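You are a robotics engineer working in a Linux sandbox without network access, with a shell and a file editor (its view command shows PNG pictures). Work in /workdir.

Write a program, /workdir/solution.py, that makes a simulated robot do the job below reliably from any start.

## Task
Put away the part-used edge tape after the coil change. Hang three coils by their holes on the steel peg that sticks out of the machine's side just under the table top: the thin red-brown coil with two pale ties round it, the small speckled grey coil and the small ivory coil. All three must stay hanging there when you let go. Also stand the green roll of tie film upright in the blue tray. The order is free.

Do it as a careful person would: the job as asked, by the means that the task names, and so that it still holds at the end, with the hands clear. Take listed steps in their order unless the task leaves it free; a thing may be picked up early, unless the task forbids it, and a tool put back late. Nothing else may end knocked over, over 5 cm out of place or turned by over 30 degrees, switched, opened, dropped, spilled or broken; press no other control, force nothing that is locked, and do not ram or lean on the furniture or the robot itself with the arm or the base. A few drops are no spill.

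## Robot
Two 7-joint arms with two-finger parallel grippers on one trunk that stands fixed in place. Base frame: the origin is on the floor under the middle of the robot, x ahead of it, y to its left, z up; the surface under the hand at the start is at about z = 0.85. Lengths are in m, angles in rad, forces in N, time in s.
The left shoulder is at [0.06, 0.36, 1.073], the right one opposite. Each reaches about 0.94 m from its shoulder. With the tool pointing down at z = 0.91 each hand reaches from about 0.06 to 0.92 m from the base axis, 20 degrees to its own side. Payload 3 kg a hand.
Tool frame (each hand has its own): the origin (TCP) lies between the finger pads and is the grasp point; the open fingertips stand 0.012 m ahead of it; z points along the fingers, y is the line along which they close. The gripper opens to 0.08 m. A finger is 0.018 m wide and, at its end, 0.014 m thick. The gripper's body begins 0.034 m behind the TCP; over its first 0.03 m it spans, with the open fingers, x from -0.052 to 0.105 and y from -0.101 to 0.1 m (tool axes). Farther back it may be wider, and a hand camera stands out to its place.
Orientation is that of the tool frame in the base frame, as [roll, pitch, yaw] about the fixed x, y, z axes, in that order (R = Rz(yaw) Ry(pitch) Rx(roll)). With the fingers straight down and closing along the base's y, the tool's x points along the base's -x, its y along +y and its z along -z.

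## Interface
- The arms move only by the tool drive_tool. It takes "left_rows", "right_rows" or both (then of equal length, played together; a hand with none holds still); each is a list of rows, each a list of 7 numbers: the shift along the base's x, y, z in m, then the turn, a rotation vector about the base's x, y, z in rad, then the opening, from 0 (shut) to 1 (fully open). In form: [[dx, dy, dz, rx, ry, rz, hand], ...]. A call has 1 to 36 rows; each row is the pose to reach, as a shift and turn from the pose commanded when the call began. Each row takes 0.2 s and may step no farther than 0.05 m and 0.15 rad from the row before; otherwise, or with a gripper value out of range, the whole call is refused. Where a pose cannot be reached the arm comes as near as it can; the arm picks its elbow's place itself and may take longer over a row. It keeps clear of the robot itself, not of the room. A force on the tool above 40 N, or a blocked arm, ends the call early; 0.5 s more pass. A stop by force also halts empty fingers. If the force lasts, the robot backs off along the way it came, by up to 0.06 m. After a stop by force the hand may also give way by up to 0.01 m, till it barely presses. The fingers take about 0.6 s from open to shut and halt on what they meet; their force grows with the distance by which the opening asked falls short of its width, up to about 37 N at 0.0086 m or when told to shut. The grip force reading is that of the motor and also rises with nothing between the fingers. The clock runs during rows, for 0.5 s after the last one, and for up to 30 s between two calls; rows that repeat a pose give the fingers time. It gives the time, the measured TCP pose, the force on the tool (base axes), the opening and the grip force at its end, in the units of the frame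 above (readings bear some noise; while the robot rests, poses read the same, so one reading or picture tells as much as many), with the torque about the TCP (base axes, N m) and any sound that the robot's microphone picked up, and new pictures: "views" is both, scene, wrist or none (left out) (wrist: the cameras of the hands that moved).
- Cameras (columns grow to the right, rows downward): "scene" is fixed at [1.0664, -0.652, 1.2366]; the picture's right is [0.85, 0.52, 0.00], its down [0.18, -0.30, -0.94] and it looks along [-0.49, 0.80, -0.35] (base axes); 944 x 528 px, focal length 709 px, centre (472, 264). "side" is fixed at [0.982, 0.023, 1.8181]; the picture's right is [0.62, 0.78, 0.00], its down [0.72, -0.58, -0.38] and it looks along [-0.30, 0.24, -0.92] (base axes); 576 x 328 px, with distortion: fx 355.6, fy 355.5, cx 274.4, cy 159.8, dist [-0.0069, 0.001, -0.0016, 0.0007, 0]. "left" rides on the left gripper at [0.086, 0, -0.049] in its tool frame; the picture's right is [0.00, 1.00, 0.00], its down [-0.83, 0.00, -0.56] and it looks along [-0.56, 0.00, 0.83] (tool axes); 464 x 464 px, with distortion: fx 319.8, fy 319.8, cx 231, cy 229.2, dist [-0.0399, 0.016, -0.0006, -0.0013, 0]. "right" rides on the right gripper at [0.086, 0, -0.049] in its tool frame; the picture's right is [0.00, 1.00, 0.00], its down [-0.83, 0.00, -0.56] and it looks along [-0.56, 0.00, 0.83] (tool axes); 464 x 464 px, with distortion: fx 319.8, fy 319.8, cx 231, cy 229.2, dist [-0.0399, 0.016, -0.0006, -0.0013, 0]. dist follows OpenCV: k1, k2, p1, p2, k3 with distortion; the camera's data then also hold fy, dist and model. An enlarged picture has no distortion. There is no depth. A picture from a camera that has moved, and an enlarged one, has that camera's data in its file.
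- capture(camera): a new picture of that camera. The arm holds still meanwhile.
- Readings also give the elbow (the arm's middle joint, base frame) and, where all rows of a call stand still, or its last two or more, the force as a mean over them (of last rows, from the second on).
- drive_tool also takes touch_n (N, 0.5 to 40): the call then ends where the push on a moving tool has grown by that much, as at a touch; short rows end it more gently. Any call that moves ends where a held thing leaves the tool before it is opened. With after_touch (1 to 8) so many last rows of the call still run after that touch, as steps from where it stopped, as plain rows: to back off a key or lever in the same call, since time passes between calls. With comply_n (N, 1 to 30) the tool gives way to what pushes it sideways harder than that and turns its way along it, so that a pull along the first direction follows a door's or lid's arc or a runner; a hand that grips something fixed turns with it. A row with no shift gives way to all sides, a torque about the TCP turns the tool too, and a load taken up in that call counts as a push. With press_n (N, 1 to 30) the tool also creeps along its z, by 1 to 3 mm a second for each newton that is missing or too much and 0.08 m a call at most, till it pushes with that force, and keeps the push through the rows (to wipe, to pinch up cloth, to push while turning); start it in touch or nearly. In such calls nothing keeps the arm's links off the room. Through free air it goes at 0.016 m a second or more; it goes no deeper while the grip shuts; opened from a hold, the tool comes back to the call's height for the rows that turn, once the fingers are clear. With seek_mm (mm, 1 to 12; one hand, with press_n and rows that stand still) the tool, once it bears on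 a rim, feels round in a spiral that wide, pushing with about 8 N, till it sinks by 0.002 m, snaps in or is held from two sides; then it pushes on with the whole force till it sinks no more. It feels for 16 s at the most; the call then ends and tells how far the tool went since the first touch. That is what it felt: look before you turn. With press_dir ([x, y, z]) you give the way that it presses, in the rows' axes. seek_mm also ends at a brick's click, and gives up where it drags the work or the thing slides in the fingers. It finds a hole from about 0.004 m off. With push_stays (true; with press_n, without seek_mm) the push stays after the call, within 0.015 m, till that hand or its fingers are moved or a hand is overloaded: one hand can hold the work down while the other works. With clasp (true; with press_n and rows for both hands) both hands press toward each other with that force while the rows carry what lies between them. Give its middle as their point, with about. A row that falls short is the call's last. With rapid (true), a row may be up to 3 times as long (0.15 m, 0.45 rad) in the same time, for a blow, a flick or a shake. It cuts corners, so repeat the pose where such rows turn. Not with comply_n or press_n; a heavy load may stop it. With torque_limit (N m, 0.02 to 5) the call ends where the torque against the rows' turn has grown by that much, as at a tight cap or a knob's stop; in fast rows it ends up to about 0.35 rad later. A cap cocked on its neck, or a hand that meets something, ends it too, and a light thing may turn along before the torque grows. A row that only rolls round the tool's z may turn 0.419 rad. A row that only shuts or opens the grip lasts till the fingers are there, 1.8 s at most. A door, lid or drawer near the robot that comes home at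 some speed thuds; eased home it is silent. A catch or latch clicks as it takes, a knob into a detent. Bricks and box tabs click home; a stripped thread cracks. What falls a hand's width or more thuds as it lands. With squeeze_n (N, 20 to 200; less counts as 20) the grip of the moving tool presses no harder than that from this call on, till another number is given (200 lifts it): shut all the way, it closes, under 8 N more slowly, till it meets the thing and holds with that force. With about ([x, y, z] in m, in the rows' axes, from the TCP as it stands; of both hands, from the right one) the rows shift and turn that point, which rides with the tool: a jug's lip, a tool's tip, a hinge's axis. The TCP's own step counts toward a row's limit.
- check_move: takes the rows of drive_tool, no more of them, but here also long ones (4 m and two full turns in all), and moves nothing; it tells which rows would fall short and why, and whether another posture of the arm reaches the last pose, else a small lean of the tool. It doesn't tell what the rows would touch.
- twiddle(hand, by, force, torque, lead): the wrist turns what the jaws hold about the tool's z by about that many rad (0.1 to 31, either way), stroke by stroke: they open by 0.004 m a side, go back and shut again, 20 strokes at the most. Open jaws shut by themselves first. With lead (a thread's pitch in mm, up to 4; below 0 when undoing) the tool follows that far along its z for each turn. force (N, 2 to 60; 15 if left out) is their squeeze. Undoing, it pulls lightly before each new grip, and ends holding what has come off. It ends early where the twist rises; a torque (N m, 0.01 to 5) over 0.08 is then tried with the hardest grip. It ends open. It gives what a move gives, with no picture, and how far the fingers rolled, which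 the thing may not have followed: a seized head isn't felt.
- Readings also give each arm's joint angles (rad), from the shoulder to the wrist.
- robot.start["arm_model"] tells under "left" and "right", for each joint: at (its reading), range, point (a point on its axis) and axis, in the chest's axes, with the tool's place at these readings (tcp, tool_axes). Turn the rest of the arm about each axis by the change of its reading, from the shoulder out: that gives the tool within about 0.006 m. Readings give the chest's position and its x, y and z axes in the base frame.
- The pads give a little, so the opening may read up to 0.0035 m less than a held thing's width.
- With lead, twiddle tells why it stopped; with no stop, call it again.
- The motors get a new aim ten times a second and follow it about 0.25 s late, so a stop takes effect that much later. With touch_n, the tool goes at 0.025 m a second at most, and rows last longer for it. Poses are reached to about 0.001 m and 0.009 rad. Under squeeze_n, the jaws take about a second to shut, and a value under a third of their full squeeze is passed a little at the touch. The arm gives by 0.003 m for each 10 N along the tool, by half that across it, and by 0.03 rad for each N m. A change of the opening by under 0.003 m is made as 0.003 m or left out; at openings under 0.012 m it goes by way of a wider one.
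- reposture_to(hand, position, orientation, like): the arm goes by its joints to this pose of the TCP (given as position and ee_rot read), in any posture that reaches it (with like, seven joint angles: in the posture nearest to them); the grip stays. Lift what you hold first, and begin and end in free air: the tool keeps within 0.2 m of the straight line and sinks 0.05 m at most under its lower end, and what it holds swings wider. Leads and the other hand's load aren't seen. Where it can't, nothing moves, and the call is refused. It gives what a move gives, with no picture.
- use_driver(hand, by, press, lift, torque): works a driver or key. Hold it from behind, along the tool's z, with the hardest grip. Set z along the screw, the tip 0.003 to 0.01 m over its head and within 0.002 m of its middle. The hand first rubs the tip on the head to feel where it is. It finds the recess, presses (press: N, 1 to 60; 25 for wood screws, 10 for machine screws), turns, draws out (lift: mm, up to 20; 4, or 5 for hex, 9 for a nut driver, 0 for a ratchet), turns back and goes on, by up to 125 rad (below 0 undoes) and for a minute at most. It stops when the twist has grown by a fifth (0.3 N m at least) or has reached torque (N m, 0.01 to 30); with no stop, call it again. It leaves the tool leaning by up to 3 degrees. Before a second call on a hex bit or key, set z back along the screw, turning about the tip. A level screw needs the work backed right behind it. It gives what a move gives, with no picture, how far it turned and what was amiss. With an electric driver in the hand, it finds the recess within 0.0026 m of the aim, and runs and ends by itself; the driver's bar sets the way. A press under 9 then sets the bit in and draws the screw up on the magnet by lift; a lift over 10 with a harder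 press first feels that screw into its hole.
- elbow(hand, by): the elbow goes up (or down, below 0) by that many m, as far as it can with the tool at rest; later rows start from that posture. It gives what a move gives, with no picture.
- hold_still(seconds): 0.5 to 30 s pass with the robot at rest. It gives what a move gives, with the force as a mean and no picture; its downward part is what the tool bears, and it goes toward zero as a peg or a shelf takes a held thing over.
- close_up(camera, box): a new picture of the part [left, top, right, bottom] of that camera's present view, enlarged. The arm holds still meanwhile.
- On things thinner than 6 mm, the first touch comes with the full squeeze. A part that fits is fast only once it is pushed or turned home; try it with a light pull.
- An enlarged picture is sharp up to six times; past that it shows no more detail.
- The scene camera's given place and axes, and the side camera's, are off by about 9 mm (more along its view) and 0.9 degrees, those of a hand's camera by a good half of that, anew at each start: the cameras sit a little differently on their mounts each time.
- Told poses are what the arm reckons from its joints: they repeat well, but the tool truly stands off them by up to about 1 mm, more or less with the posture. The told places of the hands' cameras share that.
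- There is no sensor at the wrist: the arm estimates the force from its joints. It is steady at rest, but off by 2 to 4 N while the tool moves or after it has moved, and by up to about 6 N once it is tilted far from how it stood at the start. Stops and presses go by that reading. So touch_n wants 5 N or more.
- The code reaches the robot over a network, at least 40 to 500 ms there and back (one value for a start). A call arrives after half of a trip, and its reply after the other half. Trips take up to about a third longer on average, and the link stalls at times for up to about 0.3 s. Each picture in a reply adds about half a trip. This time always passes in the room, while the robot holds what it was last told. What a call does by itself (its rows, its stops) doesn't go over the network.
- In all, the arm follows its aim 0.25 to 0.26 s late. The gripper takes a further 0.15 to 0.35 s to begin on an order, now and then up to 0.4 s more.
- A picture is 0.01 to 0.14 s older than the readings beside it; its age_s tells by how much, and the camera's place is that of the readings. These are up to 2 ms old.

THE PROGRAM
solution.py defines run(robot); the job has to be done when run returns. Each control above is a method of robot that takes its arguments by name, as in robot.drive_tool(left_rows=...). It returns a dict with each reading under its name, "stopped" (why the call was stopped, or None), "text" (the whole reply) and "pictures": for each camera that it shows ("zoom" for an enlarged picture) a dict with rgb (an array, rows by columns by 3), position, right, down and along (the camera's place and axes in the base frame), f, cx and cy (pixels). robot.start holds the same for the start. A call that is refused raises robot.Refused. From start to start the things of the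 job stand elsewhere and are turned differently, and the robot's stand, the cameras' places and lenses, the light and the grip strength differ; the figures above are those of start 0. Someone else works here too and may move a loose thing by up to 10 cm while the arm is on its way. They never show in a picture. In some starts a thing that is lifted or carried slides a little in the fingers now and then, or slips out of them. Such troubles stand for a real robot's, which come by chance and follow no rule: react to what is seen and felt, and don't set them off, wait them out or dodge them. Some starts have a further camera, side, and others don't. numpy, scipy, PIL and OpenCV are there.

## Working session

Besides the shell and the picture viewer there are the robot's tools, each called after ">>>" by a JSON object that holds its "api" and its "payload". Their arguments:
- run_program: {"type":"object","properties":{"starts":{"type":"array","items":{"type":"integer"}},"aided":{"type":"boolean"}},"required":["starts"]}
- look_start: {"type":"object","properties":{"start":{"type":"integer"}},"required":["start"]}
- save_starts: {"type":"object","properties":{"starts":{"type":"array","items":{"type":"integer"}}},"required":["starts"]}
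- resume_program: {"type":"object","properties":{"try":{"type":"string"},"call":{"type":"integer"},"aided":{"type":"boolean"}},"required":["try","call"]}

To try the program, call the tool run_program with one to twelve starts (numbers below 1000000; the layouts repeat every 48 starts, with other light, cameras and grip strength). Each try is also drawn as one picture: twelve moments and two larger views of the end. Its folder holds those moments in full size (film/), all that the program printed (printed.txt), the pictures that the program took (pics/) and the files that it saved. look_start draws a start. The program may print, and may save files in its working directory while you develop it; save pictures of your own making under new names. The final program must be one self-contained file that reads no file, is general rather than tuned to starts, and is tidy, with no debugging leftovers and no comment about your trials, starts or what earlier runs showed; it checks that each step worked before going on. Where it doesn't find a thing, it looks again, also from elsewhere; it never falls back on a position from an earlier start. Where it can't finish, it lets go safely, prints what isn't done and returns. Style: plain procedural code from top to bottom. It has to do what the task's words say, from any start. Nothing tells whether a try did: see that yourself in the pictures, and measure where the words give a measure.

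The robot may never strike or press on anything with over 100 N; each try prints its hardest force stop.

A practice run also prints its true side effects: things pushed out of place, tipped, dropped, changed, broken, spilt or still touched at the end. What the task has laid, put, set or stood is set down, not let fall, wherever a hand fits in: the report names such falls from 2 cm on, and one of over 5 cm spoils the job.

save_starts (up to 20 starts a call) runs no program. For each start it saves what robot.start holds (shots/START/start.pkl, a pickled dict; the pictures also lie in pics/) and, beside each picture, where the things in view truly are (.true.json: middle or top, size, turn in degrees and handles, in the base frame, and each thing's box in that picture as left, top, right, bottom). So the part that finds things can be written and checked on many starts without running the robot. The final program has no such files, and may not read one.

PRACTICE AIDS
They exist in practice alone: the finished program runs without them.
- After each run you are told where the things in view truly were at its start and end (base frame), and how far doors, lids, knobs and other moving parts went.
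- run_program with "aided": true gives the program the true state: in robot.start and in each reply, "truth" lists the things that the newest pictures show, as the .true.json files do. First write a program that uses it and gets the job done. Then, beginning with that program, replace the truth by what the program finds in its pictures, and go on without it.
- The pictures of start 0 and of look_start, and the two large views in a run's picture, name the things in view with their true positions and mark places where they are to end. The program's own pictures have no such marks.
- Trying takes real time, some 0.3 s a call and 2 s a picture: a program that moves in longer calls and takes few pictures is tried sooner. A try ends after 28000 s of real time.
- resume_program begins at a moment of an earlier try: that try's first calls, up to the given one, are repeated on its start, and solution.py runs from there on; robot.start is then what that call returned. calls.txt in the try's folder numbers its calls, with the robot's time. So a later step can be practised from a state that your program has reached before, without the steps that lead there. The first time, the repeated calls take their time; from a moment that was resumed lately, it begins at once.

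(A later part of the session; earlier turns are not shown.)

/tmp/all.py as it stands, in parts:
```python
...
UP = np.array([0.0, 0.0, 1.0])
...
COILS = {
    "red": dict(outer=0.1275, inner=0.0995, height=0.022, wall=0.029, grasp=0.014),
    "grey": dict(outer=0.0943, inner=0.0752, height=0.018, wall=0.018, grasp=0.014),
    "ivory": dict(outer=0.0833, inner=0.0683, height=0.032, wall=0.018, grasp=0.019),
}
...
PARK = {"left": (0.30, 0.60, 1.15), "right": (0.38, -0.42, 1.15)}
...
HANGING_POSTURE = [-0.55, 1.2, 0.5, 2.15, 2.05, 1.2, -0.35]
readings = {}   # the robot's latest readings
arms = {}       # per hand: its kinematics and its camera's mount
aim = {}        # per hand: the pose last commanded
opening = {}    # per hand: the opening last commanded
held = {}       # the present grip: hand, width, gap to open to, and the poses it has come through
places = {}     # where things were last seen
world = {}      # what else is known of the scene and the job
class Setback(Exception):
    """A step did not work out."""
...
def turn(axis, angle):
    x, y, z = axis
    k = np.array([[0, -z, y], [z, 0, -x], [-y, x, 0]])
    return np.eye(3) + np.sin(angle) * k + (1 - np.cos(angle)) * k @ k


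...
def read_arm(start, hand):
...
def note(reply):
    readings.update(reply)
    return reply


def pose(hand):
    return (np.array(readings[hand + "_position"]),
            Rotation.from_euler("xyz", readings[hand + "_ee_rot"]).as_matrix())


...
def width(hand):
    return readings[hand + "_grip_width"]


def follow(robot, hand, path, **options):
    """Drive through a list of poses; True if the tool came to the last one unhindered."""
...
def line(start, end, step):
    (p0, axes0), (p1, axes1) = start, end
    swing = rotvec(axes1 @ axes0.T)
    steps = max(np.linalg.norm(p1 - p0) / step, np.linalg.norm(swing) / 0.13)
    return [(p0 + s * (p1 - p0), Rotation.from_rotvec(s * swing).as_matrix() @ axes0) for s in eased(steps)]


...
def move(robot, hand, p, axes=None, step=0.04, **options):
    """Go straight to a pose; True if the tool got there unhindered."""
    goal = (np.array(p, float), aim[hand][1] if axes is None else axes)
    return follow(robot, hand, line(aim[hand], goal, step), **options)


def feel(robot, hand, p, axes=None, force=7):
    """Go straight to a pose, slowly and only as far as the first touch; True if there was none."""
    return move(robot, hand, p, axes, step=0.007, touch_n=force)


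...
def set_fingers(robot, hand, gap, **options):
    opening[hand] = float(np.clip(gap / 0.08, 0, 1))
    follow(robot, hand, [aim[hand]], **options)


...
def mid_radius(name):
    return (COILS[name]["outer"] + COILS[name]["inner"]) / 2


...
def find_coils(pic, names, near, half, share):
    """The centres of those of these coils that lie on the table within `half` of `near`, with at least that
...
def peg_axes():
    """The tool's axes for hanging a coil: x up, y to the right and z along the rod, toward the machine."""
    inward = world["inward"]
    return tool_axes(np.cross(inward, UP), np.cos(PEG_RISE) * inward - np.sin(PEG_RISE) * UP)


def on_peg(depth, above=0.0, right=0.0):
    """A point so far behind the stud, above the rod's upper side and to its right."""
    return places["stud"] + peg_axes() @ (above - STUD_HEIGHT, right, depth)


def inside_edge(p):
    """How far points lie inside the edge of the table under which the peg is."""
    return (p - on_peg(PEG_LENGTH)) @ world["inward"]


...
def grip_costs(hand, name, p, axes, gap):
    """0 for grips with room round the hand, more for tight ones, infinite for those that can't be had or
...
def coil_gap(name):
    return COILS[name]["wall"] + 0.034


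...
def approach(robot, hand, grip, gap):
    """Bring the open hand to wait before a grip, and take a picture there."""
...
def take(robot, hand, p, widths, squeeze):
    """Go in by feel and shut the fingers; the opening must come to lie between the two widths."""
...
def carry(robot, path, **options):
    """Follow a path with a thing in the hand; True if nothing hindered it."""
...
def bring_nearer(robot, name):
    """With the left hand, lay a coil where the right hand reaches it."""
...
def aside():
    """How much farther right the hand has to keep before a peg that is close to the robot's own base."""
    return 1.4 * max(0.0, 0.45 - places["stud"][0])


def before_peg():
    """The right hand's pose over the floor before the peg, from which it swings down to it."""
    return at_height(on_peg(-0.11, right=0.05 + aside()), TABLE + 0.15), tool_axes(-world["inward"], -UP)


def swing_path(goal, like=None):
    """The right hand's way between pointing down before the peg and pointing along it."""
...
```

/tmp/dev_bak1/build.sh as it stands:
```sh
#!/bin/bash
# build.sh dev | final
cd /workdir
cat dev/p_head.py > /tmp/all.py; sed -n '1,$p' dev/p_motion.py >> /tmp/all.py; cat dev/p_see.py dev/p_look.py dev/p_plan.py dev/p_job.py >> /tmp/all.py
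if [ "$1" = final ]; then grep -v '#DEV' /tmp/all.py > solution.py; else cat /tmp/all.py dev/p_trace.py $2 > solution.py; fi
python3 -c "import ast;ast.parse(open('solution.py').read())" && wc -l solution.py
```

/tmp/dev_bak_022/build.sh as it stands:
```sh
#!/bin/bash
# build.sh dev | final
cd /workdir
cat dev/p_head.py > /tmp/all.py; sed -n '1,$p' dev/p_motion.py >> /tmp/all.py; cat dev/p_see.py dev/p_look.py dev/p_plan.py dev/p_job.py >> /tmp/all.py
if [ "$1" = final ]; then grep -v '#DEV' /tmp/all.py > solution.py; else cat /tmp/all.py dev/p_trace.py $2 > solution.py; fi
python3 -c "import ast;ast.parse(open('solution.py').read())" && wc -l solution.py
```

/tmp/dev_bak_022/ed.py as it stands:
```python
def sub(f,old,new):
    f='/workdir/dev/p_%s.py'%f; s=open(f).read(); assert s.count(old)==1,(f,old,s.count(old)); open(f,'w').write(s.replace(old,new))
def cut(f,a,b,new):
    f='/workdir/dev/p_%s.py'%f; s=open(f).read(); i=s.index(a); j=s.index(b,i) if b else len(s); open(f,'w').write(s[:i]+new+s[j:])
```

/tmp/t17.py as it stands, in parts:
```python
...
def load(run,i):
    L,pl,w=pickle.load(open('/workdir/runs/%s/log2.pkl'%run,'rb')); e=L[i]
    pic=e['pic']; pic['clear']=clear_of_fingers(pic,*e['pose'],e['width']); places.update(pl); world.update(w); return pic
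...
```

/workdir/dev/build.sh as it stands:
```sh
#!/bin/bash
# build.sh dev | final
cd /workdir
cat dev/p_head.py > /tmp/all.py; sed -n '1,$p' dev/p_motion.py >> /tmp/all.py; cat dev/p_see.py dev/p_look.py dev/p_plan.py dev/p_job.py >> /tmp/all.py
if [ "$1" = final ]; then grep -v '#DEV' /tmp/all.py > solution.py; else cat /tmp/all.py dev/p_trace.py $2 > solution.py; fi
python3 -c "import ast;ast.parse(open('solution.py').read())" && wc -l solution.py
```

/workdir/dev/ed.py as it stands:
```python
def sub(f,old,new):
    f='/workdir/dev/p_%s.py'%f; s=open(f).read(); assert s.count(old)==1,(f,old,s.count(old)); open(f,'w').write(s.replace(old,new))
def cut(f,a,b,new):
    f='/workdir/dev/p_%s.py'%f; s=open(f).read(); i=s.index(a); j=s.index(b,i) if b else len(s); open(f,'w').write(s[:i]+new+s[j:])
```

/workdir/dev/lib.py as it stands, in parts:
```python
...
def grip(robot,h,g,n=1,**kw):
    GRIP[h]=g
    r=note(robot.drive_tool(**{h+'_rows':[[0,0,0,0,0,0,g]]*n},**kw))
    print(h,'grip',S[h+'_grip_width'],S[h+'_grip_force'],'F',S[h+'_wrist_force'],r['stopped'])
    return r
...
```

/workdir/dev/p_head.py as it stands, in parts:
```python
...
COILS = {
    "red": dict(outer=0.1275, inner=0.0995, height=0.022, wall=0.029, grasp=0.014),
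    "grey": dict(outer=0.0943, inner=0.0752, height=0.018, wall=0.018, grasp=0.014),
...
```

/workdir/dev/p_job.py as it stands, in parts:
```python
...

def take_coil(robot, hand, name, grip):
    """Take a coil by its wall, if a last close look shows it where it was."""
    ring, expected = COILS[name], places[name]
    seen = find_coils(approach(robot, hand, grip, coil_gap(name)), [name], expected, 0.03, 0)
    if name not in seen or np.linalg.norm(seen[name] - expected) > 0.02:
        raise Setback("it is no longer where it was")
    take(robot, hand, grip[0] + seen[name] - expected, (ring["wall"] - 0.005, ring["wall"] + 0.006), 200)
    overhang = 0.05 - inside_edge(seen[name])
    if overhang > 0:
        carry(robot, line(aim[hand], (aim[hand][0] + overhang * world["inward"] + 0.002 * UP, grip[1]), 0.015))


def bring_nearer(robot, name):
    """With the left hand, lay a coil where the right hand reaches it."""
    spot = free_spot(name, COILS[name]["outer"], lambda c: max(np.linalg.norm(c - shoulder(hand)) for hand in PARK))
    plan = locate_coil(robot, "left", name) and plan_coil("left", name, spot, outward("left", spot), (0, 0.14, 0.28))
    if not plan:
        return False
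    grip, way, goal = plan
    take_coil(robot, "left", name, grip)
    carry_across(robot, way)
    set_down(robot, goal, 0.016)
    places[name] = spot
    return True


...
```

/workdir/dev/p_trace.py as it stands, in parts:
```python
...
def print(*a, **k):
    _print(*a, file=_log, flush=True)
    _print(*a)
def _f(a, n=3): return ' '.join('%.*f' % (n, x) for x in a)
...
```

>>> {"api": "resume_program", "payload": {"try": "026_start116", "call": 82, "aided": true}}

```text
start 116: the program ran to its end; ended at 253 s after 65 calls; force stops 0; side effects: none; picture: runs/028_start116/film.png
truly, at the start (base frame, m): red-brown tape coil middle [0.501, 0.032, 0.861], turned -136.0 degrees; coil peg top [0.507, -0.271, 0.757], turned -45.0 degrees; small grey tape coil middle [0.67, -0.199, 0.859], turned 100.0 degrees; small ivory tape coil middle [0.785, 0.078, 0.866], turned -135.0 degrees; green tie film roll middle [0.864, 0.2, 0.886], turned 129.0 degrees; offcut tray top [0.578, 0.274, 0.854], turned -45.0 degrees; blue offcut tray middle [0.578, 0.274, 0.872], turned -45.0 degrees; tape offcut middle [0.549, 0.249, 0.854], turned -45.0 degrees; tape offcut middle [0.575, 0.258, 0.854], turned -45.0 degrees; tape offcut middle [0.588, 0.283, 0.854], turned -45.0 degrees; tape offcut middle [0.614, 0.293, 0.854], turned -45.0 degrees; lid middle [0.778, 0.439, 0.974], turned 135.0 degrees; glue pellet jar middle [0.778, 0.439, 0.914], turned 135.0 degrees; part label middle [0.905, -0.325, 0.868], turned -135.0 degrees; oak drawer panel middle [0.905, -0.325, 0.859], turned -135.0 degrees; hard felt pad middle [0.863, -0.099, 0.862], turned -55.0 degrees
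truly, at the end (base frame, m): red-brown tape coil middle [0.503, 0.029, 0.861], turned -139.0 degrees; coil peg top [0.507, -0.271, 0.757], turned -45.0 degrees; small grey tape coil middle [0.533, -0.244, 0.679], turned -70.0 degrees; small ivory tape coil middle [0.785, 0.078, 0.866], turned -135.0 degrees; green tie film roll middle [0.864, 0.2, 0.886], turned 129.0 degrees; offcut tray top [0.578, 0.274, 0.854], turned -45.0 degrees; tape offcut middle [0.549, 0.249, 0.854], turned -45.0 degrees; tape offcut middle [0.575, 0.258, 0.854], turned -45.0 degrees; blue offcut tray middle [0.578, 0.274, 0.872], turned -45.0 degrees; tape offcut middle [0.588, 0.283, 0.854], turned -45.0 degrees; tape offcut middle [0.614, 0.293, 0.854], turned -45.0 degrees
open t182.2 w 0.0625 centre in tool -0.0016 -0.1123 0.0034 sag 0.2 deg {'tilt': 0} at -137.9
shut t184.6 w 0.0298 centre in tool -0.0024 -0.1131 0.0031 sag 0.1 deg {'tilt': 0} at -137.4
shut t188.9 w 0.0293 centre in tool -0.0024 -0.1126 0.0031 sag 0.1 deg {'tilt': 0} at -140.4
shut t193.3 w 0.0283 centre in tool -0.0009 -0.1124 0.0030 sag 0.0 deg {'tilt': 0} at -143.9
shut t197.7 w 0.0278 centre in tool -0.0002 -0.1122 0.0030 sag 0.0 deg {'tilt': 0} at -146.9
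shut t202.1 w 0.0286 centre in tool -0.0002 -0.1122 0.0032 sag 0.1 deg {'tilt': 0} at -150.0
shut t206.5 w 0.0294 centre in tool 0.0017 -0.1124 0.0031 sag 0.0 deg {'tilt': 0} at -153.8
shut t211.2 w 0.0298 centre in tool 0.0023 -0.1129 0.0031 sag 0.0 deg {'tilt': 0} at -157.2
shut t215.0 w 0.0301 centre in tool 0.0014 -0.1131 0.0032 sag 0.1 deg {'tilt': 0} at -160.1
shut t219.6 w 0.0301 centre in tool -0.0001 -0.1125 0.0030 sag 0.0 deg {'tilt': 0} at -162.8
shut t224.1 w 0.0291 centre in tool -0.0009 -0.1123 0.0035 sag 0.2 deg {'tilt': 0} at -165.4
shut t228.5 w 0.0281 centre in tool -0.0000 -0.1117 0.0036 sag 0.3 deg {'tilt': 0} at -168.5
shut t233.2 w 0.0279 centre in tool 0.0011 -0.1117 0.0031 sag 0.0 deg {'tilt': 0} at -171.6
shut t237.6 w 0.0285 centre in tool 0.0032 -0.1121 0.0032 sag 0.1 deg {'tilt': 0} at -175.9
shut t242.0 w 0.0293 centre in tool 0.0038 -0.1123 0.0031 sag 0.1 deg {'tilt': 0} at -178.9
shut t246.4 w 0.0301 centre in tool 0.0045 -0.1131 0.0035 sag 0.2 deg {'tilt': 0} at 177.3
shut t250.6 w 0.0306 centre in tool 0.0030 -0.1131 0.0032 sag 0.1 deg {'tilt': 0} at 174.9
```

```bash
cd /workdir; cat dev/off.py | head -30; ls shots | head -30; cat > dev/extra_sag.py <<'EOF'

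SHIFT = %SHIFT%
def run(robot):
    st = _pickle.load(open('/workdir/shots/0/start.pkl', 'rb'))
    note(st)
    for h in PARK: arms[h] = read_arm(st, h)
    _, pl, wo = _pickle.load(open('/workdir/runs/026_start116/log2.pkl', 'rb'))
    places.update(pl); world.update(wo)
    note(robot.start)
    hand = "right"
    aim[hand], opening[hand] = pose(hand), 0.063 / 0.08
    def show(tag):
        r = robot.capture(camera="right"); note(r)
        p, R = pose(hand)
        for t in r["truth"]:
            if t["name"].startswith("red-brown"):
                d = (np.array(t["centre"]) - p) @ R
                print("%s t%.1f w %.4f centre in tool %s sag %.1f deg, up in tool %s" % (tag, readings["t"], width(hand), _f(d, 4), np.degrees(np.arctan2(d[2] - 0.003, abs(d[1]))), _f(R[2], 2)))
                return np.array(t["centre"])
        print(tag, "not seen", width(hand))
    c = show("open")
    p, R = aim[hand]; T = turn(UP, np.radians(SHIFT))
    move(robot, hand, c + T @ (p - c), T @ R)
    set_fingers(robot, hand, 0); show("shut")
    move(robot, hand, aim[hand][0] + 0.045 * UP, step=0.02); show("lift")
    move(robot, hand, (0.566, -0.284, 0.909), before_peg()[1], step=0.03); show("across")
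    move(robot, hand, *before_peg(), step=0.04); show("before")
    goal = on_peg(-0.06 - .014, 0.05 - COILS['red']["inner"], mid_radius('red') + aside()), peg_axes()
    path = swing_path(goal, HANGING_POSTURE)
    for i in range(0, len(path), 10):
        ok = follow(robot, hand, path[i:i + 10]); show("swing %d/%d" % (i + 10, len(path)))
        if not ok: break
EOF
sed 's/%SHIFT%/-9/' dev/extra_sag.py > /tmp/x.py; dev/build.sh dev /tmp/x.py
```

```text
import sys,time,pickle,numpy as np
sys.path.insert(0,'/workdir/dev')
import kin
for part in 'p_head p_motion p_see p_look p_plan p_job'.split():
    exec(compile(open(f'/workdir/dev/{part}.py').read(),part,'exec'))
def report(*a): world['last']=a
def trace(*a): pass
def keep(*a): pass
st=kin.load(0); note(st)
for h in PARK: arms[h]=read_arm(st,h)
U=unit([1,1,0]); V=np.cross(UP,U)
_L,_pl,_w=pickle.load(open('/workdir/runs/012_start13/log2.pkl','rb'))
_P13=np.array(kin.truth(13)['coil peg']['top'])
_CL=_w['clutter'].data-_P13[:2]
def setup(s):
    th=kin.truth(s); P=np.array(th['coil peg']['top'])
    places.clear(); world.clear()
    world.update({"done": [], "brought": set(), "failed grips": [], "roll set down": False})
    places['jar']=at_height(P+.693*U+.31*V,TABLE); places['cup']=at_height(P+.783*U+.27*V,TABLE)
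    places['tray']=at_height(th['offcut tray']['top'],TABLE); world['tray axes']=turn(UP,np.radians(th['offcut tray']['yaw']))
    places['stud']=P-.061*U+.017*UP; world['inward']=U
    world['clutter']=cKDTree(_CL+P[:2])
    places['roll']=np.array(th['green tie film roll']['centre']); world['roll axis']=UP
    return P
0
1
10
11
12
13
14
15
16
17
18
19
2
20
21
22
23
24
25
26
27
28
29
3
30
31
32
33
34
35
1460 solution.py
```

>>> {"api": "resume_program", "payload": {"try": "026_start116", "call": 82, "aided": true}}

```text
start 116: the program ran to its end; ended at 213 s after 22 calls; force stops 0; side effects: coil brown is still touched; picture: runs/029_start116/film.png
truly, at the start (base frame, m): red-brown tape coil middle [0.501, 0.032, 0.861], turned -136.0 degrees; coil peg top [0.507, -0.271, 0.757], turned -45.0 degrees; small grey tape coil middle [0.67, -0.199, 0.859], turned 100.0 degrees; small ivory tape coil middle [0.785, 0.078, 0.866], turned -135.0 degrees; green tie film roll middle [0.864, 0.2, 0.886], turned 129.0 degrees; offcut tray top [0.578, 0.274, 0.854], turned -45.0 degrees; blue offcut tray middle [0.578, 0.274, 0.872], turned -45.0 degrees; tape offcut middle [0.549, 0.249, 0.854], turned -45.0 degrees; tape offcut middle [0.575, 0.258, 0.854], turned -45.0 degrees; tape offcut middle [0.588, 0.283, 0.854], turned -45.0 degrees; tape offcut middle [0.614, 0.293, 0.854], turned -45.0 degrees; lid middle [0.778, 0.439, 0.974], turned 135.0 degrees; glue pellet jar middle [0.778, 0.439, 0.914], turned 135.0 degrees; part label middle [0.905, -0.325, 0.868], turned -135.0 degrees; oak drawer panel middle [0.905, -0.325, 0.859], turned -135.0 degrees; hard felt pad middle [0.863, -0.099, 0.862], turned -55.0 degrees
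truly, at the end (base frame, m): red-brown tape coil middle [0.413, -0.368, 0.71], turned -43.0 degrees; coil peg top [0.507, -0.271, 0.757], turned -45.0 degrees; small grey tape coil middle [0.533, -0.244, 0.679], turned -70.0 degrees; small ivory tape coil middle [0.785, 0.078, 0.866], turned -135.0 degrees; green tie film roll middle [0.864, 0.2, 0.886], turned 129.0 degrees; offcut tray top [0.578, 0.274, 0.854], turned -45.0 degrees
open t182.2 w 0.0625 centre in tool -0.0016 -0.1123 0.0034 sag 0.2 deg, up in tool 0.00 -0.00 -1.00
shut t185.4 w 0.0278 centre in tool -0.0004 -0.1122 0.0033 sag 0.1 deg, up in tool 0.00 -0.00 -1.00
lift t187.5 w 0.0281 centre in tool 0.0002 -0.1112 0.0067 sag 1.9 deg, up in tool 0.00 0.01 -1.00
across t191.8 w 0.0283 centre in tool 0.0002 -0.1120 0.0088 sag 3.0 deg, up in tool -0.00 0.00 -1.00
before t194.8 w 0.0283 centre in tool -0.0005 -0.1120 0.0088 sag 3.0 deg, up in tool -0.01 0.00 -1.00
swing 10/55 t197.9 w 0.0283 centre in tool 0.0000 -0.1114 0.0090 sag 3.1 deg, up in tool -0.13 0.06 -0.99
swing 20/55 t201.1 w 0.0283 centre in tool -0.0004 -0.1122 0.0093 sag 3.2 deg, up in tool -0.24 0.39 -0.89
swing 30/55 t204.4 w 0.0283 centre in tool -0.0008 -0.1118 0.0100 sag 3.6 deg, up in tool 0.14 0.76 -0.63
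swing 40/55 t207.5 w 0.0283 centre in tool -0.0036 -0.1121 0.0047 sag 0.9 deg, up in tool 0.76 0.56 -0.31
swing 50/55 t210.7 w 0.0286 centre in tool -0.0071 -0.1116 0.0046 sag 0.8 deg, up in tool 0.99 0.08 -0.11
swing 60/55 t212.7 w 0.0286 centre in tool -0.0072 -0.1119 0.0042 sag 0.6 deg, up in tool 1.00 0.01 -0.09
```

```bash
cd /workdir; cat > /tmp/e.py <<'EOF'
exec(open('/workdir/dev/ed.py').read())
sub('head','height=0.022, wall=0.029','height=0.022, wall=0.028')
cut('job','def take_coil(','def bring_nearer(','''def seat_grip(robot, name, centre):
    """A coil isn't evenly round, and a heavy one pries itself out of a grip on a kink, where the wall reads
    thicker. Try along the wall till the fingers shut on a flat stretch."""
    hand = held["hand"]
    first, first_axes = aim[hand]
    for angle in (0.1, -0.1, 0.2, -0.2):
        p, axes = centre + turn(UP, angle) @ (first - centre), turn(UP, angle) @ first_axes
        on_kink = width(hand) > COILS[name]["wall"] + 0.0006
        if on_kink and np.isfinite(grip_costs(hand, name, p[None], axes[None], held["gap"])[0]):
            set_fingers(robot, hand, held["gap"])
            feel(robot, hand, p, axes)
            set_fingers(robot, hand, 0)
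    held.update(width=width(hand), trail=[aim[hand]])


def take_coil(robot, hand, name, grip):
    """Take a coil by its wall, if a last close look shows it where it was."""
    wall, expected = COILS[name]["wall"], places[name]
    seen = find_coils(approach(robot, hand, grip, coil_gap(name)), [name], expected, 0.03, 0)
    if name not in seen or np.linalg.norm(seen[name] - expected) > 0.02:
        raise Setback("it is no longer where it was")
    take(robot, hand, grip[0] + seen[name] - expected, (wall - 0.005, wall + 0.007), 200)
    if name == "red":
        seat_grip(robot, name, seen[name])
    overhang, (p, axes) = 0.05 - inside_edge(seen[name]), aim[hand]
    if overhang > 0:
        carry(robot, line((p, axes), (p + overhang * world["inward"] + 0.002 * UP, axes), 0.015))


''')
EOF
python3 /tmp/e.py; dev/build.sh dev; awk 'length>120' dev/p_*.py | grep -v DEV | cut -c1-140 | head
```

```text
1445 solution.py
        room = min([0.02] + [np.linalg.norm(level(finger - world[n])) - COILS[n]["outer"] for n in COILS if n != name and n not in world['hu
            room = min([0.03] + [np.linalg.norm(level(c - world[n])) - COILS[n]["outer"] - coil['outer'] for n in COILS if n != name and n n
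    ok = [feel(robot, hand, tcp(past, 0.034)), feel(robot, hand, tcp(past, 0.01)), feel(robot, hand, tcp(far, 0.01)), feel(robot, hand, tcp(
    for n in world['hung']: print('HUNG', n, np.round([(tc(n) - P) @ u, (tc(n) - P) @ v, tc(n)[2]], 3), TR[NAMES[n]]['tilt'], TR[NAMES[n]]['
                pts = np.array([[x, y, zz] for x in (-0.025, 0.025) for y in np.linspace(-0.1, 0.1, 9) for zz in (-0.034, -0.07, -0.1)] + [[
                room = np.maximum(np.linalg.norm((pts - jar)[:, :2], axis=1) - JAR_RADIUS, pts[:, 2] - TABLE - JAR_HEIGHT).min()
            A = (g + 0.07 * UP - 0.015 * outward(hand, g), axes); B = (at_height(end, g[2] + 0.07), turn(UP, swing) @ axes)
_NAMES = {'red': 'red-brown tape coil', 'grey': 'small grey tape coil', 'ivory': 'small ivory tape coil', 'roll': 'green tie film roll', 'tr
    who = [f.name for f in _tb.extract_stack()[:-1] if f.name not in ('follow', 'move', 'carry', 'run', 'attempt', '<genexpr>')][-2:]
    _print('  %s t%.0f %s p %s e %.1f/%.3f q %s F %s w %.4f g%.0f %s' % (hand[0], readings['t'], '>'.join(who), _f(p), 1000 * np.linalg.norm
```

```bash
cd /workdir; cat > /tmp/e.py <<'EOF'
exec(open('/workdir/dev/ed.py').read())
cut('job','def seat_grip(','def take_coil(','''def seat_grip(robot, name, centre):
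    """The red coil is heavy and not evenly round: it pries itself out of a grip on a kink, where the wall reads
    thicker. Try along the wall till the fingers shut on a flat stretch."""
    hand, wall = held["hand"], COILS[name]["wall"]
    first, first_axes = aim[hand]
    for angle in (0.1, -0.1, 0.2, -0.2):
        p, axes = centre + turn(UP, angle) @ (first - centre), turn(UP, angle) @ first_axes
        if width(hand) > wall + 0.0006 and np.isfinite(grip_costs(hand, name, p[None], axes[None], held["gap"])[0]):
            set_fingers(robot, hand, held["gap"])
            feel(robot, hand, p, axes)
            set_fingers(robot, hand, 0)
    if width(hand) < wall - 0.005:
        raise Setback("the grip failed")
    held.update(width=width(hand), trail=[aim[hand]])


''')
EOF
python3 /tmp/e.py; dev/build.sh dev
```

```text
1446 solution.py
```

>>> {"api": "run_program", "payload": {"starts": [116,19,60,99,78,61,63,104,35,103,106,55], "aided": true}}

```text
start 116: the program ran to its end; ended at 367 s after 153 calls; force stops 0; side effects: none; picture: runs/030_start116/film.png
truly, at the start (base frame, m): red-brown tape coil middle [0.501, 0.032, 0.861], turned -136.0 degrees; coil peg top [0.507, -0.271, 0.757], turned -45.0 degrees; small grey tape coil middle [0.67, -0.199, 0.859], turned 100.0 degrees; small ivory tape coil middle [0.785, 0.078, 0.866], turned -135.0 degrees; green tie film roll middle [0.864, 0.2, 0.886], turned 129.0 degrees; offcut tray top [0.578, 0.274, 0.854], turned -45.0 degrees; blue offcut tray middle [0.578, 0.274, 0.872], turned -45.0 degrees; tape offcut middle [0.549, 0.249, 0.854], turned -45.0 degrees; tape offcut middle [0.575, 0.258, 0.854], turned -45.0 degrees; tape offcut middle [0.588, 0.283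, 0.854], turned -45.0 degrees; tape offcut middle [0.614, 0.293, 0.854], turned -45.0 degrees; lid middle [0.778, 0.439, 0.974], turned 135.0 degrees; glue pellet jar middle [0.778, 0.439, 0.914], turned 135.0 degrees; part label middle [0.905, -0.325, 0.868], turned -135.0 degrees; oak drawer panel middle [0.905, -0.325, 0.859], turned -135.0 degrees; hard felt pad middle [0.863, -0.099, 0.862], turned -55.0 degrees
truly, at the end (base frame, m): red-brown tape coil middle [0.517, -0.261, 0.658], turned -45.0 degrees; coil peg top [0.507, -0.271, 0.757], turned -45.0 degrees; small grey tape coil middle [0.533, -0.244, 0.679], turned 155.0 degrees; small ivory tape coil middle [0.489, -0.288, 0.693], turned -44.0 degrees; green tie film roll middle [0.575, 0.275, 0.891], turned 131.0 degrees; offcut tray top [0.578, 0.274, 0.854], turned -45.0 degrees
setback in hang_coil ivory: it slipped
t 367, 30 pictures

start 19: the program ran to its end; ended at 329 s after 144 calls; force stops 0; side effects: none; picture: runs/030_start19/film.png
truly, at the start (base frame, m): red-brown tape coil middle [0.44, 0.035, 0.861], turned -126.0 degrees; coil peg top [0.507, -0.271, 0.757], turned -45.0 degrees; small grey tape coil middle [0.66, -0.141, 0.859], turned -45.0 degrees; small ivory tape coil middle [0.815, 0.058, 0.866], turned 44.0 degrees; green tie film roll middle [0.931, 0.322, 0.886], turned -52.0 degrees; offcut tray top [0.646, 0.289, 0.854], turned -103.0 degrees; blue offcut tray middle [0.646, 0.289, 0.872], turned -103.0 degrees; tape offcut middle [0.631, 0.283, 0.854], turned -103.0 degrees; tape offcut middle [0.609, 0.301, 0.854], turned -103.0 degrees; tape offcut middle [0.659, 0.285, 0.854], turned -103.0 degrees; lid middle [0.778,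 0.439, 0.974], turned 135.0 degrees; tape offcut middle [0.681, 0.268, 0.854], turned -103.0 degrees; glue pellet jar middle [0.778, 0.439, 0.914], turned 135.0 degrees; part label middle [0.905, -0.325, 0.868], turned -135.0 degrees; oak drawer panel middle [0.905, -0.325, 0.859], turned -135.0 degrees; steel measuring cup middle [0.87, 0.474, 0.89], turned -135.0 degrees
truly, at the end (base frame, m): red-brown tape coil middle [0.514, -0.263, 0.658], turned -44.0 degrees; coil peg top [0.507, -0.271, 0.757], turned -45.0 degrees; small grey tape coil middle [0.535, -0.243, 0.679], turned 128.0 degrees; small ivory tape coil middle [0.49, -0.288, 0.693], turned 136.0 degrees; green tie film roll middle [0.644, 0.291, 0.891], turned -67.0 degrees; offcut tray top [0.646, 0.289, 0.854], turned -103.0 degrees
truly, parts that move: edge cleaner spray bottle trigger turns from 0 (shut) to 20 (open) degrees: -0 at the start, -0 to -0 on the way, -0 at the end
setback in hang_coil grey: the grip failed
t 329, 30 pictures

start 60: the program ran to its end; ended at 377 s after 171 calls; force stops 0; side effects: none; picture: runs/030_start60/film.png
truly, at the start (base frame, m): red-brown tape coil middle [0.516, 0.346, 0.861], turned -135.0 degrees; coil peg top [0.542, 0.047, 0.757], turned -45.0 degrees; small grey tape coil middle [0.698, 0.118, 0.859], turned 132.0 degrees; small ivory tape coil middle [0.82, 0.396, 0.866], turned -135.0 degrees; green tie film roll middle [0.924, 0.5, 0.886], turned 80.0 degrees; offcut tray top [0.681, 0.629, 0.854], turned 149.0 degrees; tape offcut middle [0.65, 0.602, 0.854], turned 148.0 degrees; tape offcut middle [0.673, 0.617, 0.854], turned 148.0 degrees; blue offcut tray middle [0.681, 0.629, 0.872], turned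 149.0 degrees; tape offcut middle [0.68, 0.644, 0.854], turned 148.0 degrees; tape offcut middle [0.703, 0.66, 0.854], turned 149.0 degrees
truly, at the end (base frame, m): red-brown tape coil middle [0.557, 0.062, 0.657], turned -47.0 degrees; coil peg top [0.542, 0.047, 0.757], turned -45.0 degrees; small grey tape coil middle [0.574, 0.079, 0.678], turned -59.0 degrees; small ivory tape coil middle [0.525, 0.03, 0.693], turned -44.0 degrees; green tie film roll middle [0.68, 0.631, 0.891], turned 83.0 degrees; offcut tray top [0.681, 0.629, 0.854], turned 148.0 degrees
truly, parts that move: orange tape tip turns from -60 (shut) to 60 (open) degrees: -0 at the start, -0 to -0 on the way, -0 at the end; loose tape end turns from -60 (shut) to 60 (open) degrees: -0 at the start, -0 to -0 on the way, -0 at the end; edge cleaner spray bottle trigger turns from 0 (shut) to 20 (open) degrees: -0 at the start, -0 to -0 on the way, -0 at the end
setback in hang_coil grey: it is no longer where it was
setback in hang_coil ivory: it slipped
t 377, 34 pictures

start 99: the program ran to its end; ended at 431 s after 189 calls; force stops 0; side effects: coil grey on the floor; picture: runs/030_start99/film.png
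truly, at the start (base frame, m): red-brown tape coil middle [0.525, 0.197, 0.861], turned 57.0 degrees; coil peg top [0.578, -0.129, 0.757], turned -45.0 degrees; small grey tape coil middle [0.721, -0.019, 0.859], turned -25.0 degrees; small ivory tape coil middle [0.847, 0.256, 0.866], turned -37.0 degrees; green tie film roll middle [0.92, 0.502, 0.886], turned -154.0 degrees; offcut tray top [0.696, 0.441, 0.854], turned -15.0 degrees; tape offcut middle [0.683, 0.406, 0.854], turned -15.0 degrees; blue offcut tray middle [0.696, 0.441, 0.872], turned -15.0 degrees; tape offcut middle [0.701, 0.427, 0.854], turned -15.0 degrees; tape offcut middle [0.7, 0.455, 0.854], turned -15.0 degrees; tape offcut middle [0.718, 0.476, 0.854], turned -15.0 degrees; lid middle [0.848, 0.58, 0.974], turned 135.0 degrees
truly, at the end (base frame, m): red-brown tape coil middle [0.604, -0.103, 0.656], turned 134.0 degrees; coil peg top [0.578, -0.129, 0.757], turned -45.0 degrees; small grey tape coil middle [0.434, -0.132, 0.009], turned -163.0 degrees; small ivory tape coil middle [0.578, -0.129, 0.691], turned -40.0 degrees; green tie film roll middle [0.696, 0.443, 0.891], turned -144.0 degrees; offcut tray top [0.696, 0.441, 0.854], turned -15.0 degrees
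truly, parts that move: orange tape tip turns from -60 (shut) to 60 (open) degrees: -0 at the start, -0 to -0 on the way, -0 at the end; edge cleaner spray bottle trigger turns from 0 (shut) to 20 (open) degrees: -0 at the start, -0 to -0 on the way, -0 at the end
setback in hang_coil grey: it slipped
not done: the grey coil doesn't hang on the peg
t 431, 42 pictures

start 78: the program ran to its end; ended at 393 s after 165 calls; force stops 0; side effects: none; picture: runs/030_start78/film.png
truly, at the start (base frame, m): red-brown tape coil middle [0.441, 0.26, 0.861], turned -152.0 degrees; coil peg top [0.507, -0.059, 0.757], turned -45.0 degrees; small grey tape coil middle [0.683, -0.004, 0.859], turned 93.0 degrees; small ivory tape coil middle [0.808, 0.324, 0.866], turned -102.0 degrees; green tie film roll middle [0.89, 0.491, 0.886], turned -69.0 degrees; offcut tray top [0.643, 0.446, 0.854], turned -131.0 degrees; tape offcut middle [0.627, 0.448, 0.854], turned -131.0 degrees; tape offcut middle [0.616, 0.473, 0.854], turned -131.0 degrees; blue offcut tray middle [0.643, 0.446, 0.872], turned -131.0 degrees; tape offcut middle [0.653, 0.436, 0.854], turned -131.0 degrees; tape offcut middle [0.664, 0.411, 0.854], turned -131.0 degrees
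truly, at the end (base frame, m): red-brown tape coil middle [0.519, -0.047, 0.658], turned -49.0 degrees; coil peg top [0.507, -0.059, 0.757], turned -45.0 degrees; small grey tape coil middle [0.538, -0.027, 0.678], turned 140.0 degrees; small ivory tape coil middle [0.49, -0.076, 0.693], turned -49.0 degrees; green tie film roll middle [0.643, 0.447, 0.891], turned -69.0 degrees; offcut tray top [0.643, 0.446, 0.854], turned -131.0 degrees
truly, parts that move: orange tape tip turns from -60 (shut) to 60 (open) degrees: -0 at the start, -0 to -0 on the way, -0 at the end; loose tape end turns from -60 (shut) to 60 (open) degrees: -0 at the start, -0 to -0 on the way, -0 at the end; edge cleaner spray bottle trigger turns from 0 (shut) to 20 (open) degrees: -0 at the start, -0 to -0 on the way, -0 at the end
setback in hang_coil ivory: the grip failed
t 393, 32 pictures

start 61: the program ran to its end; ended at 420 s after 168 calls; force stops 0; side effects: none; picture: runs/030_start61/film.png
truly, at the start (base frame, m): red-brown tape coil middle [0.52, 0.128, 0.861], turned -118.0 degrees; coil peg top [0.578, -0.2, 0.757], turned -45.0 degrees; small grey tape coil middle [0.745, -0.107, 0.859], turned 119.0 degrees; small ivory tape coil middle [0.854, 0.181, 0.866], turned 135.0 degrees; green tie film roll middle [0.961, 0.435, 0.886], turned 91.0 degrees; offcut tray top [0.733, 0.388, 0.854], turned 154.0 degrees; tape offcut middle [0.705, 0.359, 0.854], turned 154.0 degrees; blue offcut tray middle [0.733, 0.388, 0.872], turned 154.0 degrees; tape offcut middle [0.726, 0.376, 0.854], turned 154.0 degrees; tape offcut middle [0.731, 0.404, 0.854], turned 154.0 degrees; tape offcut middle [0.752, 0.421, 0.854], turned 154.0 degrees; lid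 middle [0.848, 0.509, 0.974], turned 135.0 degrees; glue pellet jar middle [0.848, 0.509, 0.914], turned 135.0 degrees; hard felt pad middle [0.933, -0.028, 0.862], turned -55.0 degrees; part label middle [0.976, -0.254, 0.868], turned -135.0 degrees; oak drawer panel middle [0.976, -0.254, 0.859], turned -135.0 degrees
truly, at the end (base frame, m): red-brown tape coil middle [0.585, -0.193, 0.658], turned -45.0 degrees; coil peg top [0.578, -0.2, 0.757], turned -45.0 degrees; small grey tape coil middle [0.604, -0.174, 0.679], turned -71.0 degrees; small ivory tape coil middle [0.561, -0.217, 0.693], turned 141.0 degrees; green tie film roll middle [0.734, 0.39, 0.891], turned 82.0 degrees; offcut tray top [0.733, 0.388, 0.854], turned 154.0 degrees
truly, parts that move: edge cleaner spray bottle trigger turns from 0 (shut) to 20 (open) degrees: -0 at the start, -0 to -0 on the way, -0 at the end
t 420, 32 pictures

start 63: the program ran to its end; ended at 368 s after 151 calls; force stops 0; side effects: none; picture: runs/030_start63/film.png
truly, at the start (base frame, m): red-brown tape coil middle [0.505, 0.307, 0.861], turned 133.0 degrees; coil peg top [0.542, -0.023, 0.757], turned -45.0 degrees; small grey tape coil middle [0.684, 0.079, 0.859], turned 95.0 degrees; small ivory tape coil middle [0.82, 0.325, 0.866], turned -135.0 degrees; green tie film roll middle [0.918, 0.429, 0.886], turned -87.0 degrees; offcut tray top [0.682, 0.56, 0.854], turned -44.0 degrees; tape offcut middle [0.653, 0.535, 0.854], turned -44.0 degrees; tape offcut middle [0.679, 0.545, 0.854], turned -44.0 degrees; blue offcut tray middle [0.682, 0.56, 0.872], turned -44.0 degrees; tape offcut middle [0.692, 0.569, 0.854], turned -44.0 degrees; tape offcut middle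 [0.718, 0.579, 0.854], turned -44.0 degrees
truly, at the end (base frame, m): red-brown tape coil middle [0.549, -0.017, 0.658], turned 154.0 degrees; coil peg top [0.542, -0.023, 0.757], turned -45.0 degrees; small grey tape coil middle [0.568, 0.002, 0.679], turned 140.0 degrees; small ivory tape coil middle [0.524, -0.042, 0.693], turned -48.0 degrees; green tie film roll middle [0.68, 0.56, 0.891], turned -87.0 degrees; offcut tray top [0.682, 0.56, 0.854], turned -44.0 degrees
t 368, 30 pictures

start 104: the program ran to its end; ended at 444 s after 170 calls; force stops 0; side effects: none; picture: runs/030_start104/film.png
truly, at the start (base frame, m): red-brown tape coil middle [0.551, 0.241, 0.861], turned -135.0 degrees; coil peg top [0.578, -0.059, 0.757], turned -45.0 degrees; small grey tape coil middle [0.809, 0.02, 0.859], turned 143.0 degrees; small ivory tape coil middle [0.878, 0.273, 0.866], turned 131.0 degrees; green tie film roll middle [0.906, 0.552, 0.886], turned -38.0 degrees; offcut tray top [0.694, 0.516, 0.854], turned 136.0 degrees; tape offcut middle [0.658, 0.497, 0.854], turned 136.0 degrees; tape offcut middle [0.684, 0.507, 0.854], turned 136.0 degrees; blue offcut tray middle [0.694, 0.516, 0.872], turned 136.0 degrees; tape offcut middle [0.697, 0.532, 0.854], turned 136.0 degrees; tape offcut middle [0.723, 0.542, 0.854], turned 136.0 degrees; lid middle [0.848, 0.651, 0.974], turned 135.0 degrees; hard felt pad middle [0.933, 0.113, 0.862], turned -55.0 degrees; glue pellet jar middle [0.848, 0.651, 0.914], turned 135.0 degrees
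truly, at the end (base frame, m): red-brown tape coil middle [0.585, -0.051, 0.658], turned -46.0 degrees; coil peg top [0.578, -0.059, 0.757], turned -45.0 degrees; small grey tape coil middle [0.603, -0.033, 0.678], turned -54.0 degrees; small ivory tape coil middle [0.56, -0.076, 0.693], turned 154.0 degrees; green tie film roll middle [0.694, 0.516, 0.891], turned -38.0 degrees; offcut tray top [0.694, 0.516, 0.854], turned 136.0 degrees
truly, parts that move: orange tape tip turns from -60 (shut) to 60 (open) degrees: -0 at the start, -0 to -0 on the way, -0 at the end; loose tape end turns from -60 (shut) to 60 (open) degrees: -0 at the start, -0 to -0 on the way, -0 at the end; edge cleaner spray bottle trigger turns from 0 (shut) to 20 (open) degrees: -0 at the start, -0 to -0 on the way, -0 at the end
setback in hang_coil red: the grip failed
t 444, 32 pictures

start 35: the program ran to its end; ended at 330 s after 141 calls; force stops 0; side effects: none; picture: runs/030_start35/film.png
truly, at the start (base frame, m): red-brown tape coil middle [0.481, 0.028, 0.861], turned -135.0 degrees; coil peg top [0.507, -0.271, 0.757], turned -45.0 degrees; small grey tape coil middle [0.685, -0.235, 0.859], turned 127.0 degrees; small ivory tape coil middle [0.812, 0.079, 0.866], turned 143.0 degrees; green tie film roll middle [0.885, 0.358, 0.886], turned 131.0 degrees; offcut tray top [0.642, 0.311, 0.854], turned -92.0 degrees; blue offcut tray middle [0.642, 0.311, 0.872], turned -92.0 degrees; tape offcut middle [0.629, 0.303, 0.854], turned -92.0 degrees; tape offcut middle [0.604, 0.315, 0.854], turned -92.0 degrees; tape offcut middle [0.656, 0.31, 0.854], turned -92.0 degrees; tape offcut middle [0.681, 0.297, 0.854], turned -92.0 degrees; lid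 middle [0.778, 0.439, 0.974], turned 135.0 degrees; glue pellet jar middle [0.778, 0.439, 0.914], turned 135.0 degrees; hard felt pad middle [0.863, -0.099, 0.862], turned -55.0 degrees; part label middle [0.905, -0.325, 0.868], turned -135.0 degrees; oak drawer panel middle [0.905, -0.325, 0.859], turned -135.0 degrees
truly, at the end (base frame, m): red-brown tape coil middle [0.512, -0.266, 0.658], turned -44.0 degrees; coil peg top [0.507, -0.271, 0.757], turned -45.0 degrees; small grey tape coil middle [0.531, -0.247, 0.678], turned -55.0 degrees; small ivory tape coil middle [0.487, -0.289, 0.692], turned -58.0 degrees; green tie film roll middle [0.641, 0.312, 0.891], turned 131.0 degrees; offcut tray top [0.642, 0.311, 0.854], turned -92.0 degrees
truly, parts that move: edge cleaner spray bottle trigger turns from 0 (shut) to 20 (open) degrees: -0 at the start, -0 to -0 on the way, -0 at the end
setback in hang_coil red: it is no longer where it was
t 330, 30 pictures

start 103: the program ran to its end; ended at 463 s after 212 calls; force stops 0; side effects: none; picture: runs/030_start103/film.png
truly, at the start (base frame, m): red-brown tape coil middle [0.563, 0.366, 0.861], turned 54.0 degrees; coil peg top [0.613, 0.047, 0.757], turned -45.0 degrees; small grey tape coil middle [0.821, 0.138, 0.859], turned 145.0 degrees; small ivory tape coil middle [0.891, 0.396, 0.866], turned -135.0 degrees; green tie film roll middle [0.823, 0.665, 0.886], turned -49.0 degrees; offcut tray top [0.703, 0.61, 0.854], turned -46.0 degrees; tape offcut middle [0.674, 0.585, 0.854], turned -46.0 degrees; tape offcut middle [0.7, 0.594, 0.854], turned -46.0 degrees; blue offcut tray middle [0.703, 0.61, 0.872], turned -46.0 degrees; tape offcut middle [0.714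, 0.619, 0.854], turned -46.0 degrees; tape offcut middle [0.74, 0.628, 0.854], turned -46.0 degrees
truly, at the end (base frame, m): red-brown tape coil middle [0.62, 0.055, 0.658], turned 134.0 degrees; coil peg top [0.613, 0.047, 0.757], turned -45.0 degrees; small grey tape coil middle [0.638, 0.073, 0.679], turned -66.0 degrees; small ivory tape coil middle [0.596, 0.031, 0.693], turned -46.0 degrees; green tie film roll middle [0.704, 0.61, 0.891], turned -34.0 degrees; offcut tray top [0.703, 0.61, 0.854], turned -46.0 degrees
truly, parts that move: edge cleaner spray bottle trigger turns from 0 (shut) to 20 (open) degrees: -0 at the start, -0 to -0 on the way, -0 at the end
setback in hang_coil grey: it slipped
setback in hang_coil grey: it slipped
setback in hang_coil ivory: it slipped
t 463, 38 pictures

start 106: the program ran to its end; ended at 417 s after 167 calls; force stops 0; side effects: none; picture: runs/030_start106/film.png
truly, at the start (base frame, m): red-brown tape coil middle [0.478, 0.3, 0.861], turned -56.0 degrees; coil peg top [0.542, -0.023, 0.757], turned -45.0 degrees; small grey tape coil middle [0.694, 0.115, 0.859], turned 149.0 degrees; small ivory tape coil middle [0.793, 0.362, 0.866], turned 51.0 degrees; green tie film roll middle [0.878, 0.564, 0.886], turned -17.0 degrees; offcut tray top [0.698, 0.521, 0.854], turned -129.0 degrees; tape offcut middle [0.682, 0.522, 0.854], turned -129.0 degrees; tape offcut middle [0.67, 0.547, 0.854], turned -129.0 degrees; blue offcut tray middle [0.698, 0.521, 0.872], turned -129.0 degrees; tape offcut middle [0.708, 0.512, 0.854], turned -129.0 degrees; tape offcut middle [0.72, 0.486, 0.854], turned -129.0 degrees
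truly, at the end (base frame, m): red-brown tape coil middle [0.548, -0.018, 0.658], turned -38.0 degrees; coil peg top [0.542, -0.023, 0.757], turned -45.0 degrees; small grey tape coil middle [0.568, 0.002, 0.678], turned -55.0 degrees; small ivory tape coil middle [0.526, -0.04, 0.693], turned 127.0 degrees; green tie film roll middle [0.697, 0.52, 0.891], turned -88.0 degrees; offcut tray top [0.698, 0.521, 0.854], turned -129.0 degrees
truly, parts that move: edge cleaner spray bottle trigger turns from 0 (shut) to 20 (open) degrees: -0 at the start, -0 to -0 on the way, -0 at the end
t 417, 32 pictures

start 55: the program ran to its end; ended at 568 s after 251 calls; force stops 0; side effects: none; picture: runs/030_start55/film.png
truly, at the start (base frame, m): red-brown tape coil middle [0.563, 0.366, 0.861], turned 54.0 degrees; coil peg top [0.613, 0.047, 0.757], turned -45.0 degrees; small grey tape coil middle [0.821, 0.138, 0.859], turned 145.0 degrees; small ivory tape coil middle [0.891, 0.396, 0.866], turned -135.0 degrees; green tie film roll middle [0.823, 0.665, 0.886], turned -49.0 degrees; offcut tray top [0.703, 0.61, 0.854], turned -46.0 degrees; tape offcut middle [0.674, 0.585, 0.854], turned -46.0 degrees; tape offcut middle [0.7, 0.594, 0.854], turned -46.0 degrees; blue offcut tray middle [0.703, 0.61, 0.872], turned -46.0 degrees; tape offcut middle [0.714, 0.619, 0.854], turned -46.0 degrees
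truly, at the end (base frame, m): red-brown tape coil middle [0.618, 0.052, 0.658], turned 134.0 degrees; coil peg top [0.613, 0.047, 0.757], turned -45.0 degrees; small grey tape coil middle [0.638, 0.072, 0.679], turned -68.0 degrees; small ivory tape coil middle [0.594, 0.028, 0.693], turned -46.0 degrees; green tie film roll middle [0.697, 0.608, 0.891], turned 88.0 degrees; offcut tray top [0.703, 0.61, 0.854], turned -46.0 degrees
setback in stand_roll roll: it slipped
setback in stand_roll roll: it slipped
t 568, 46 pictures
```

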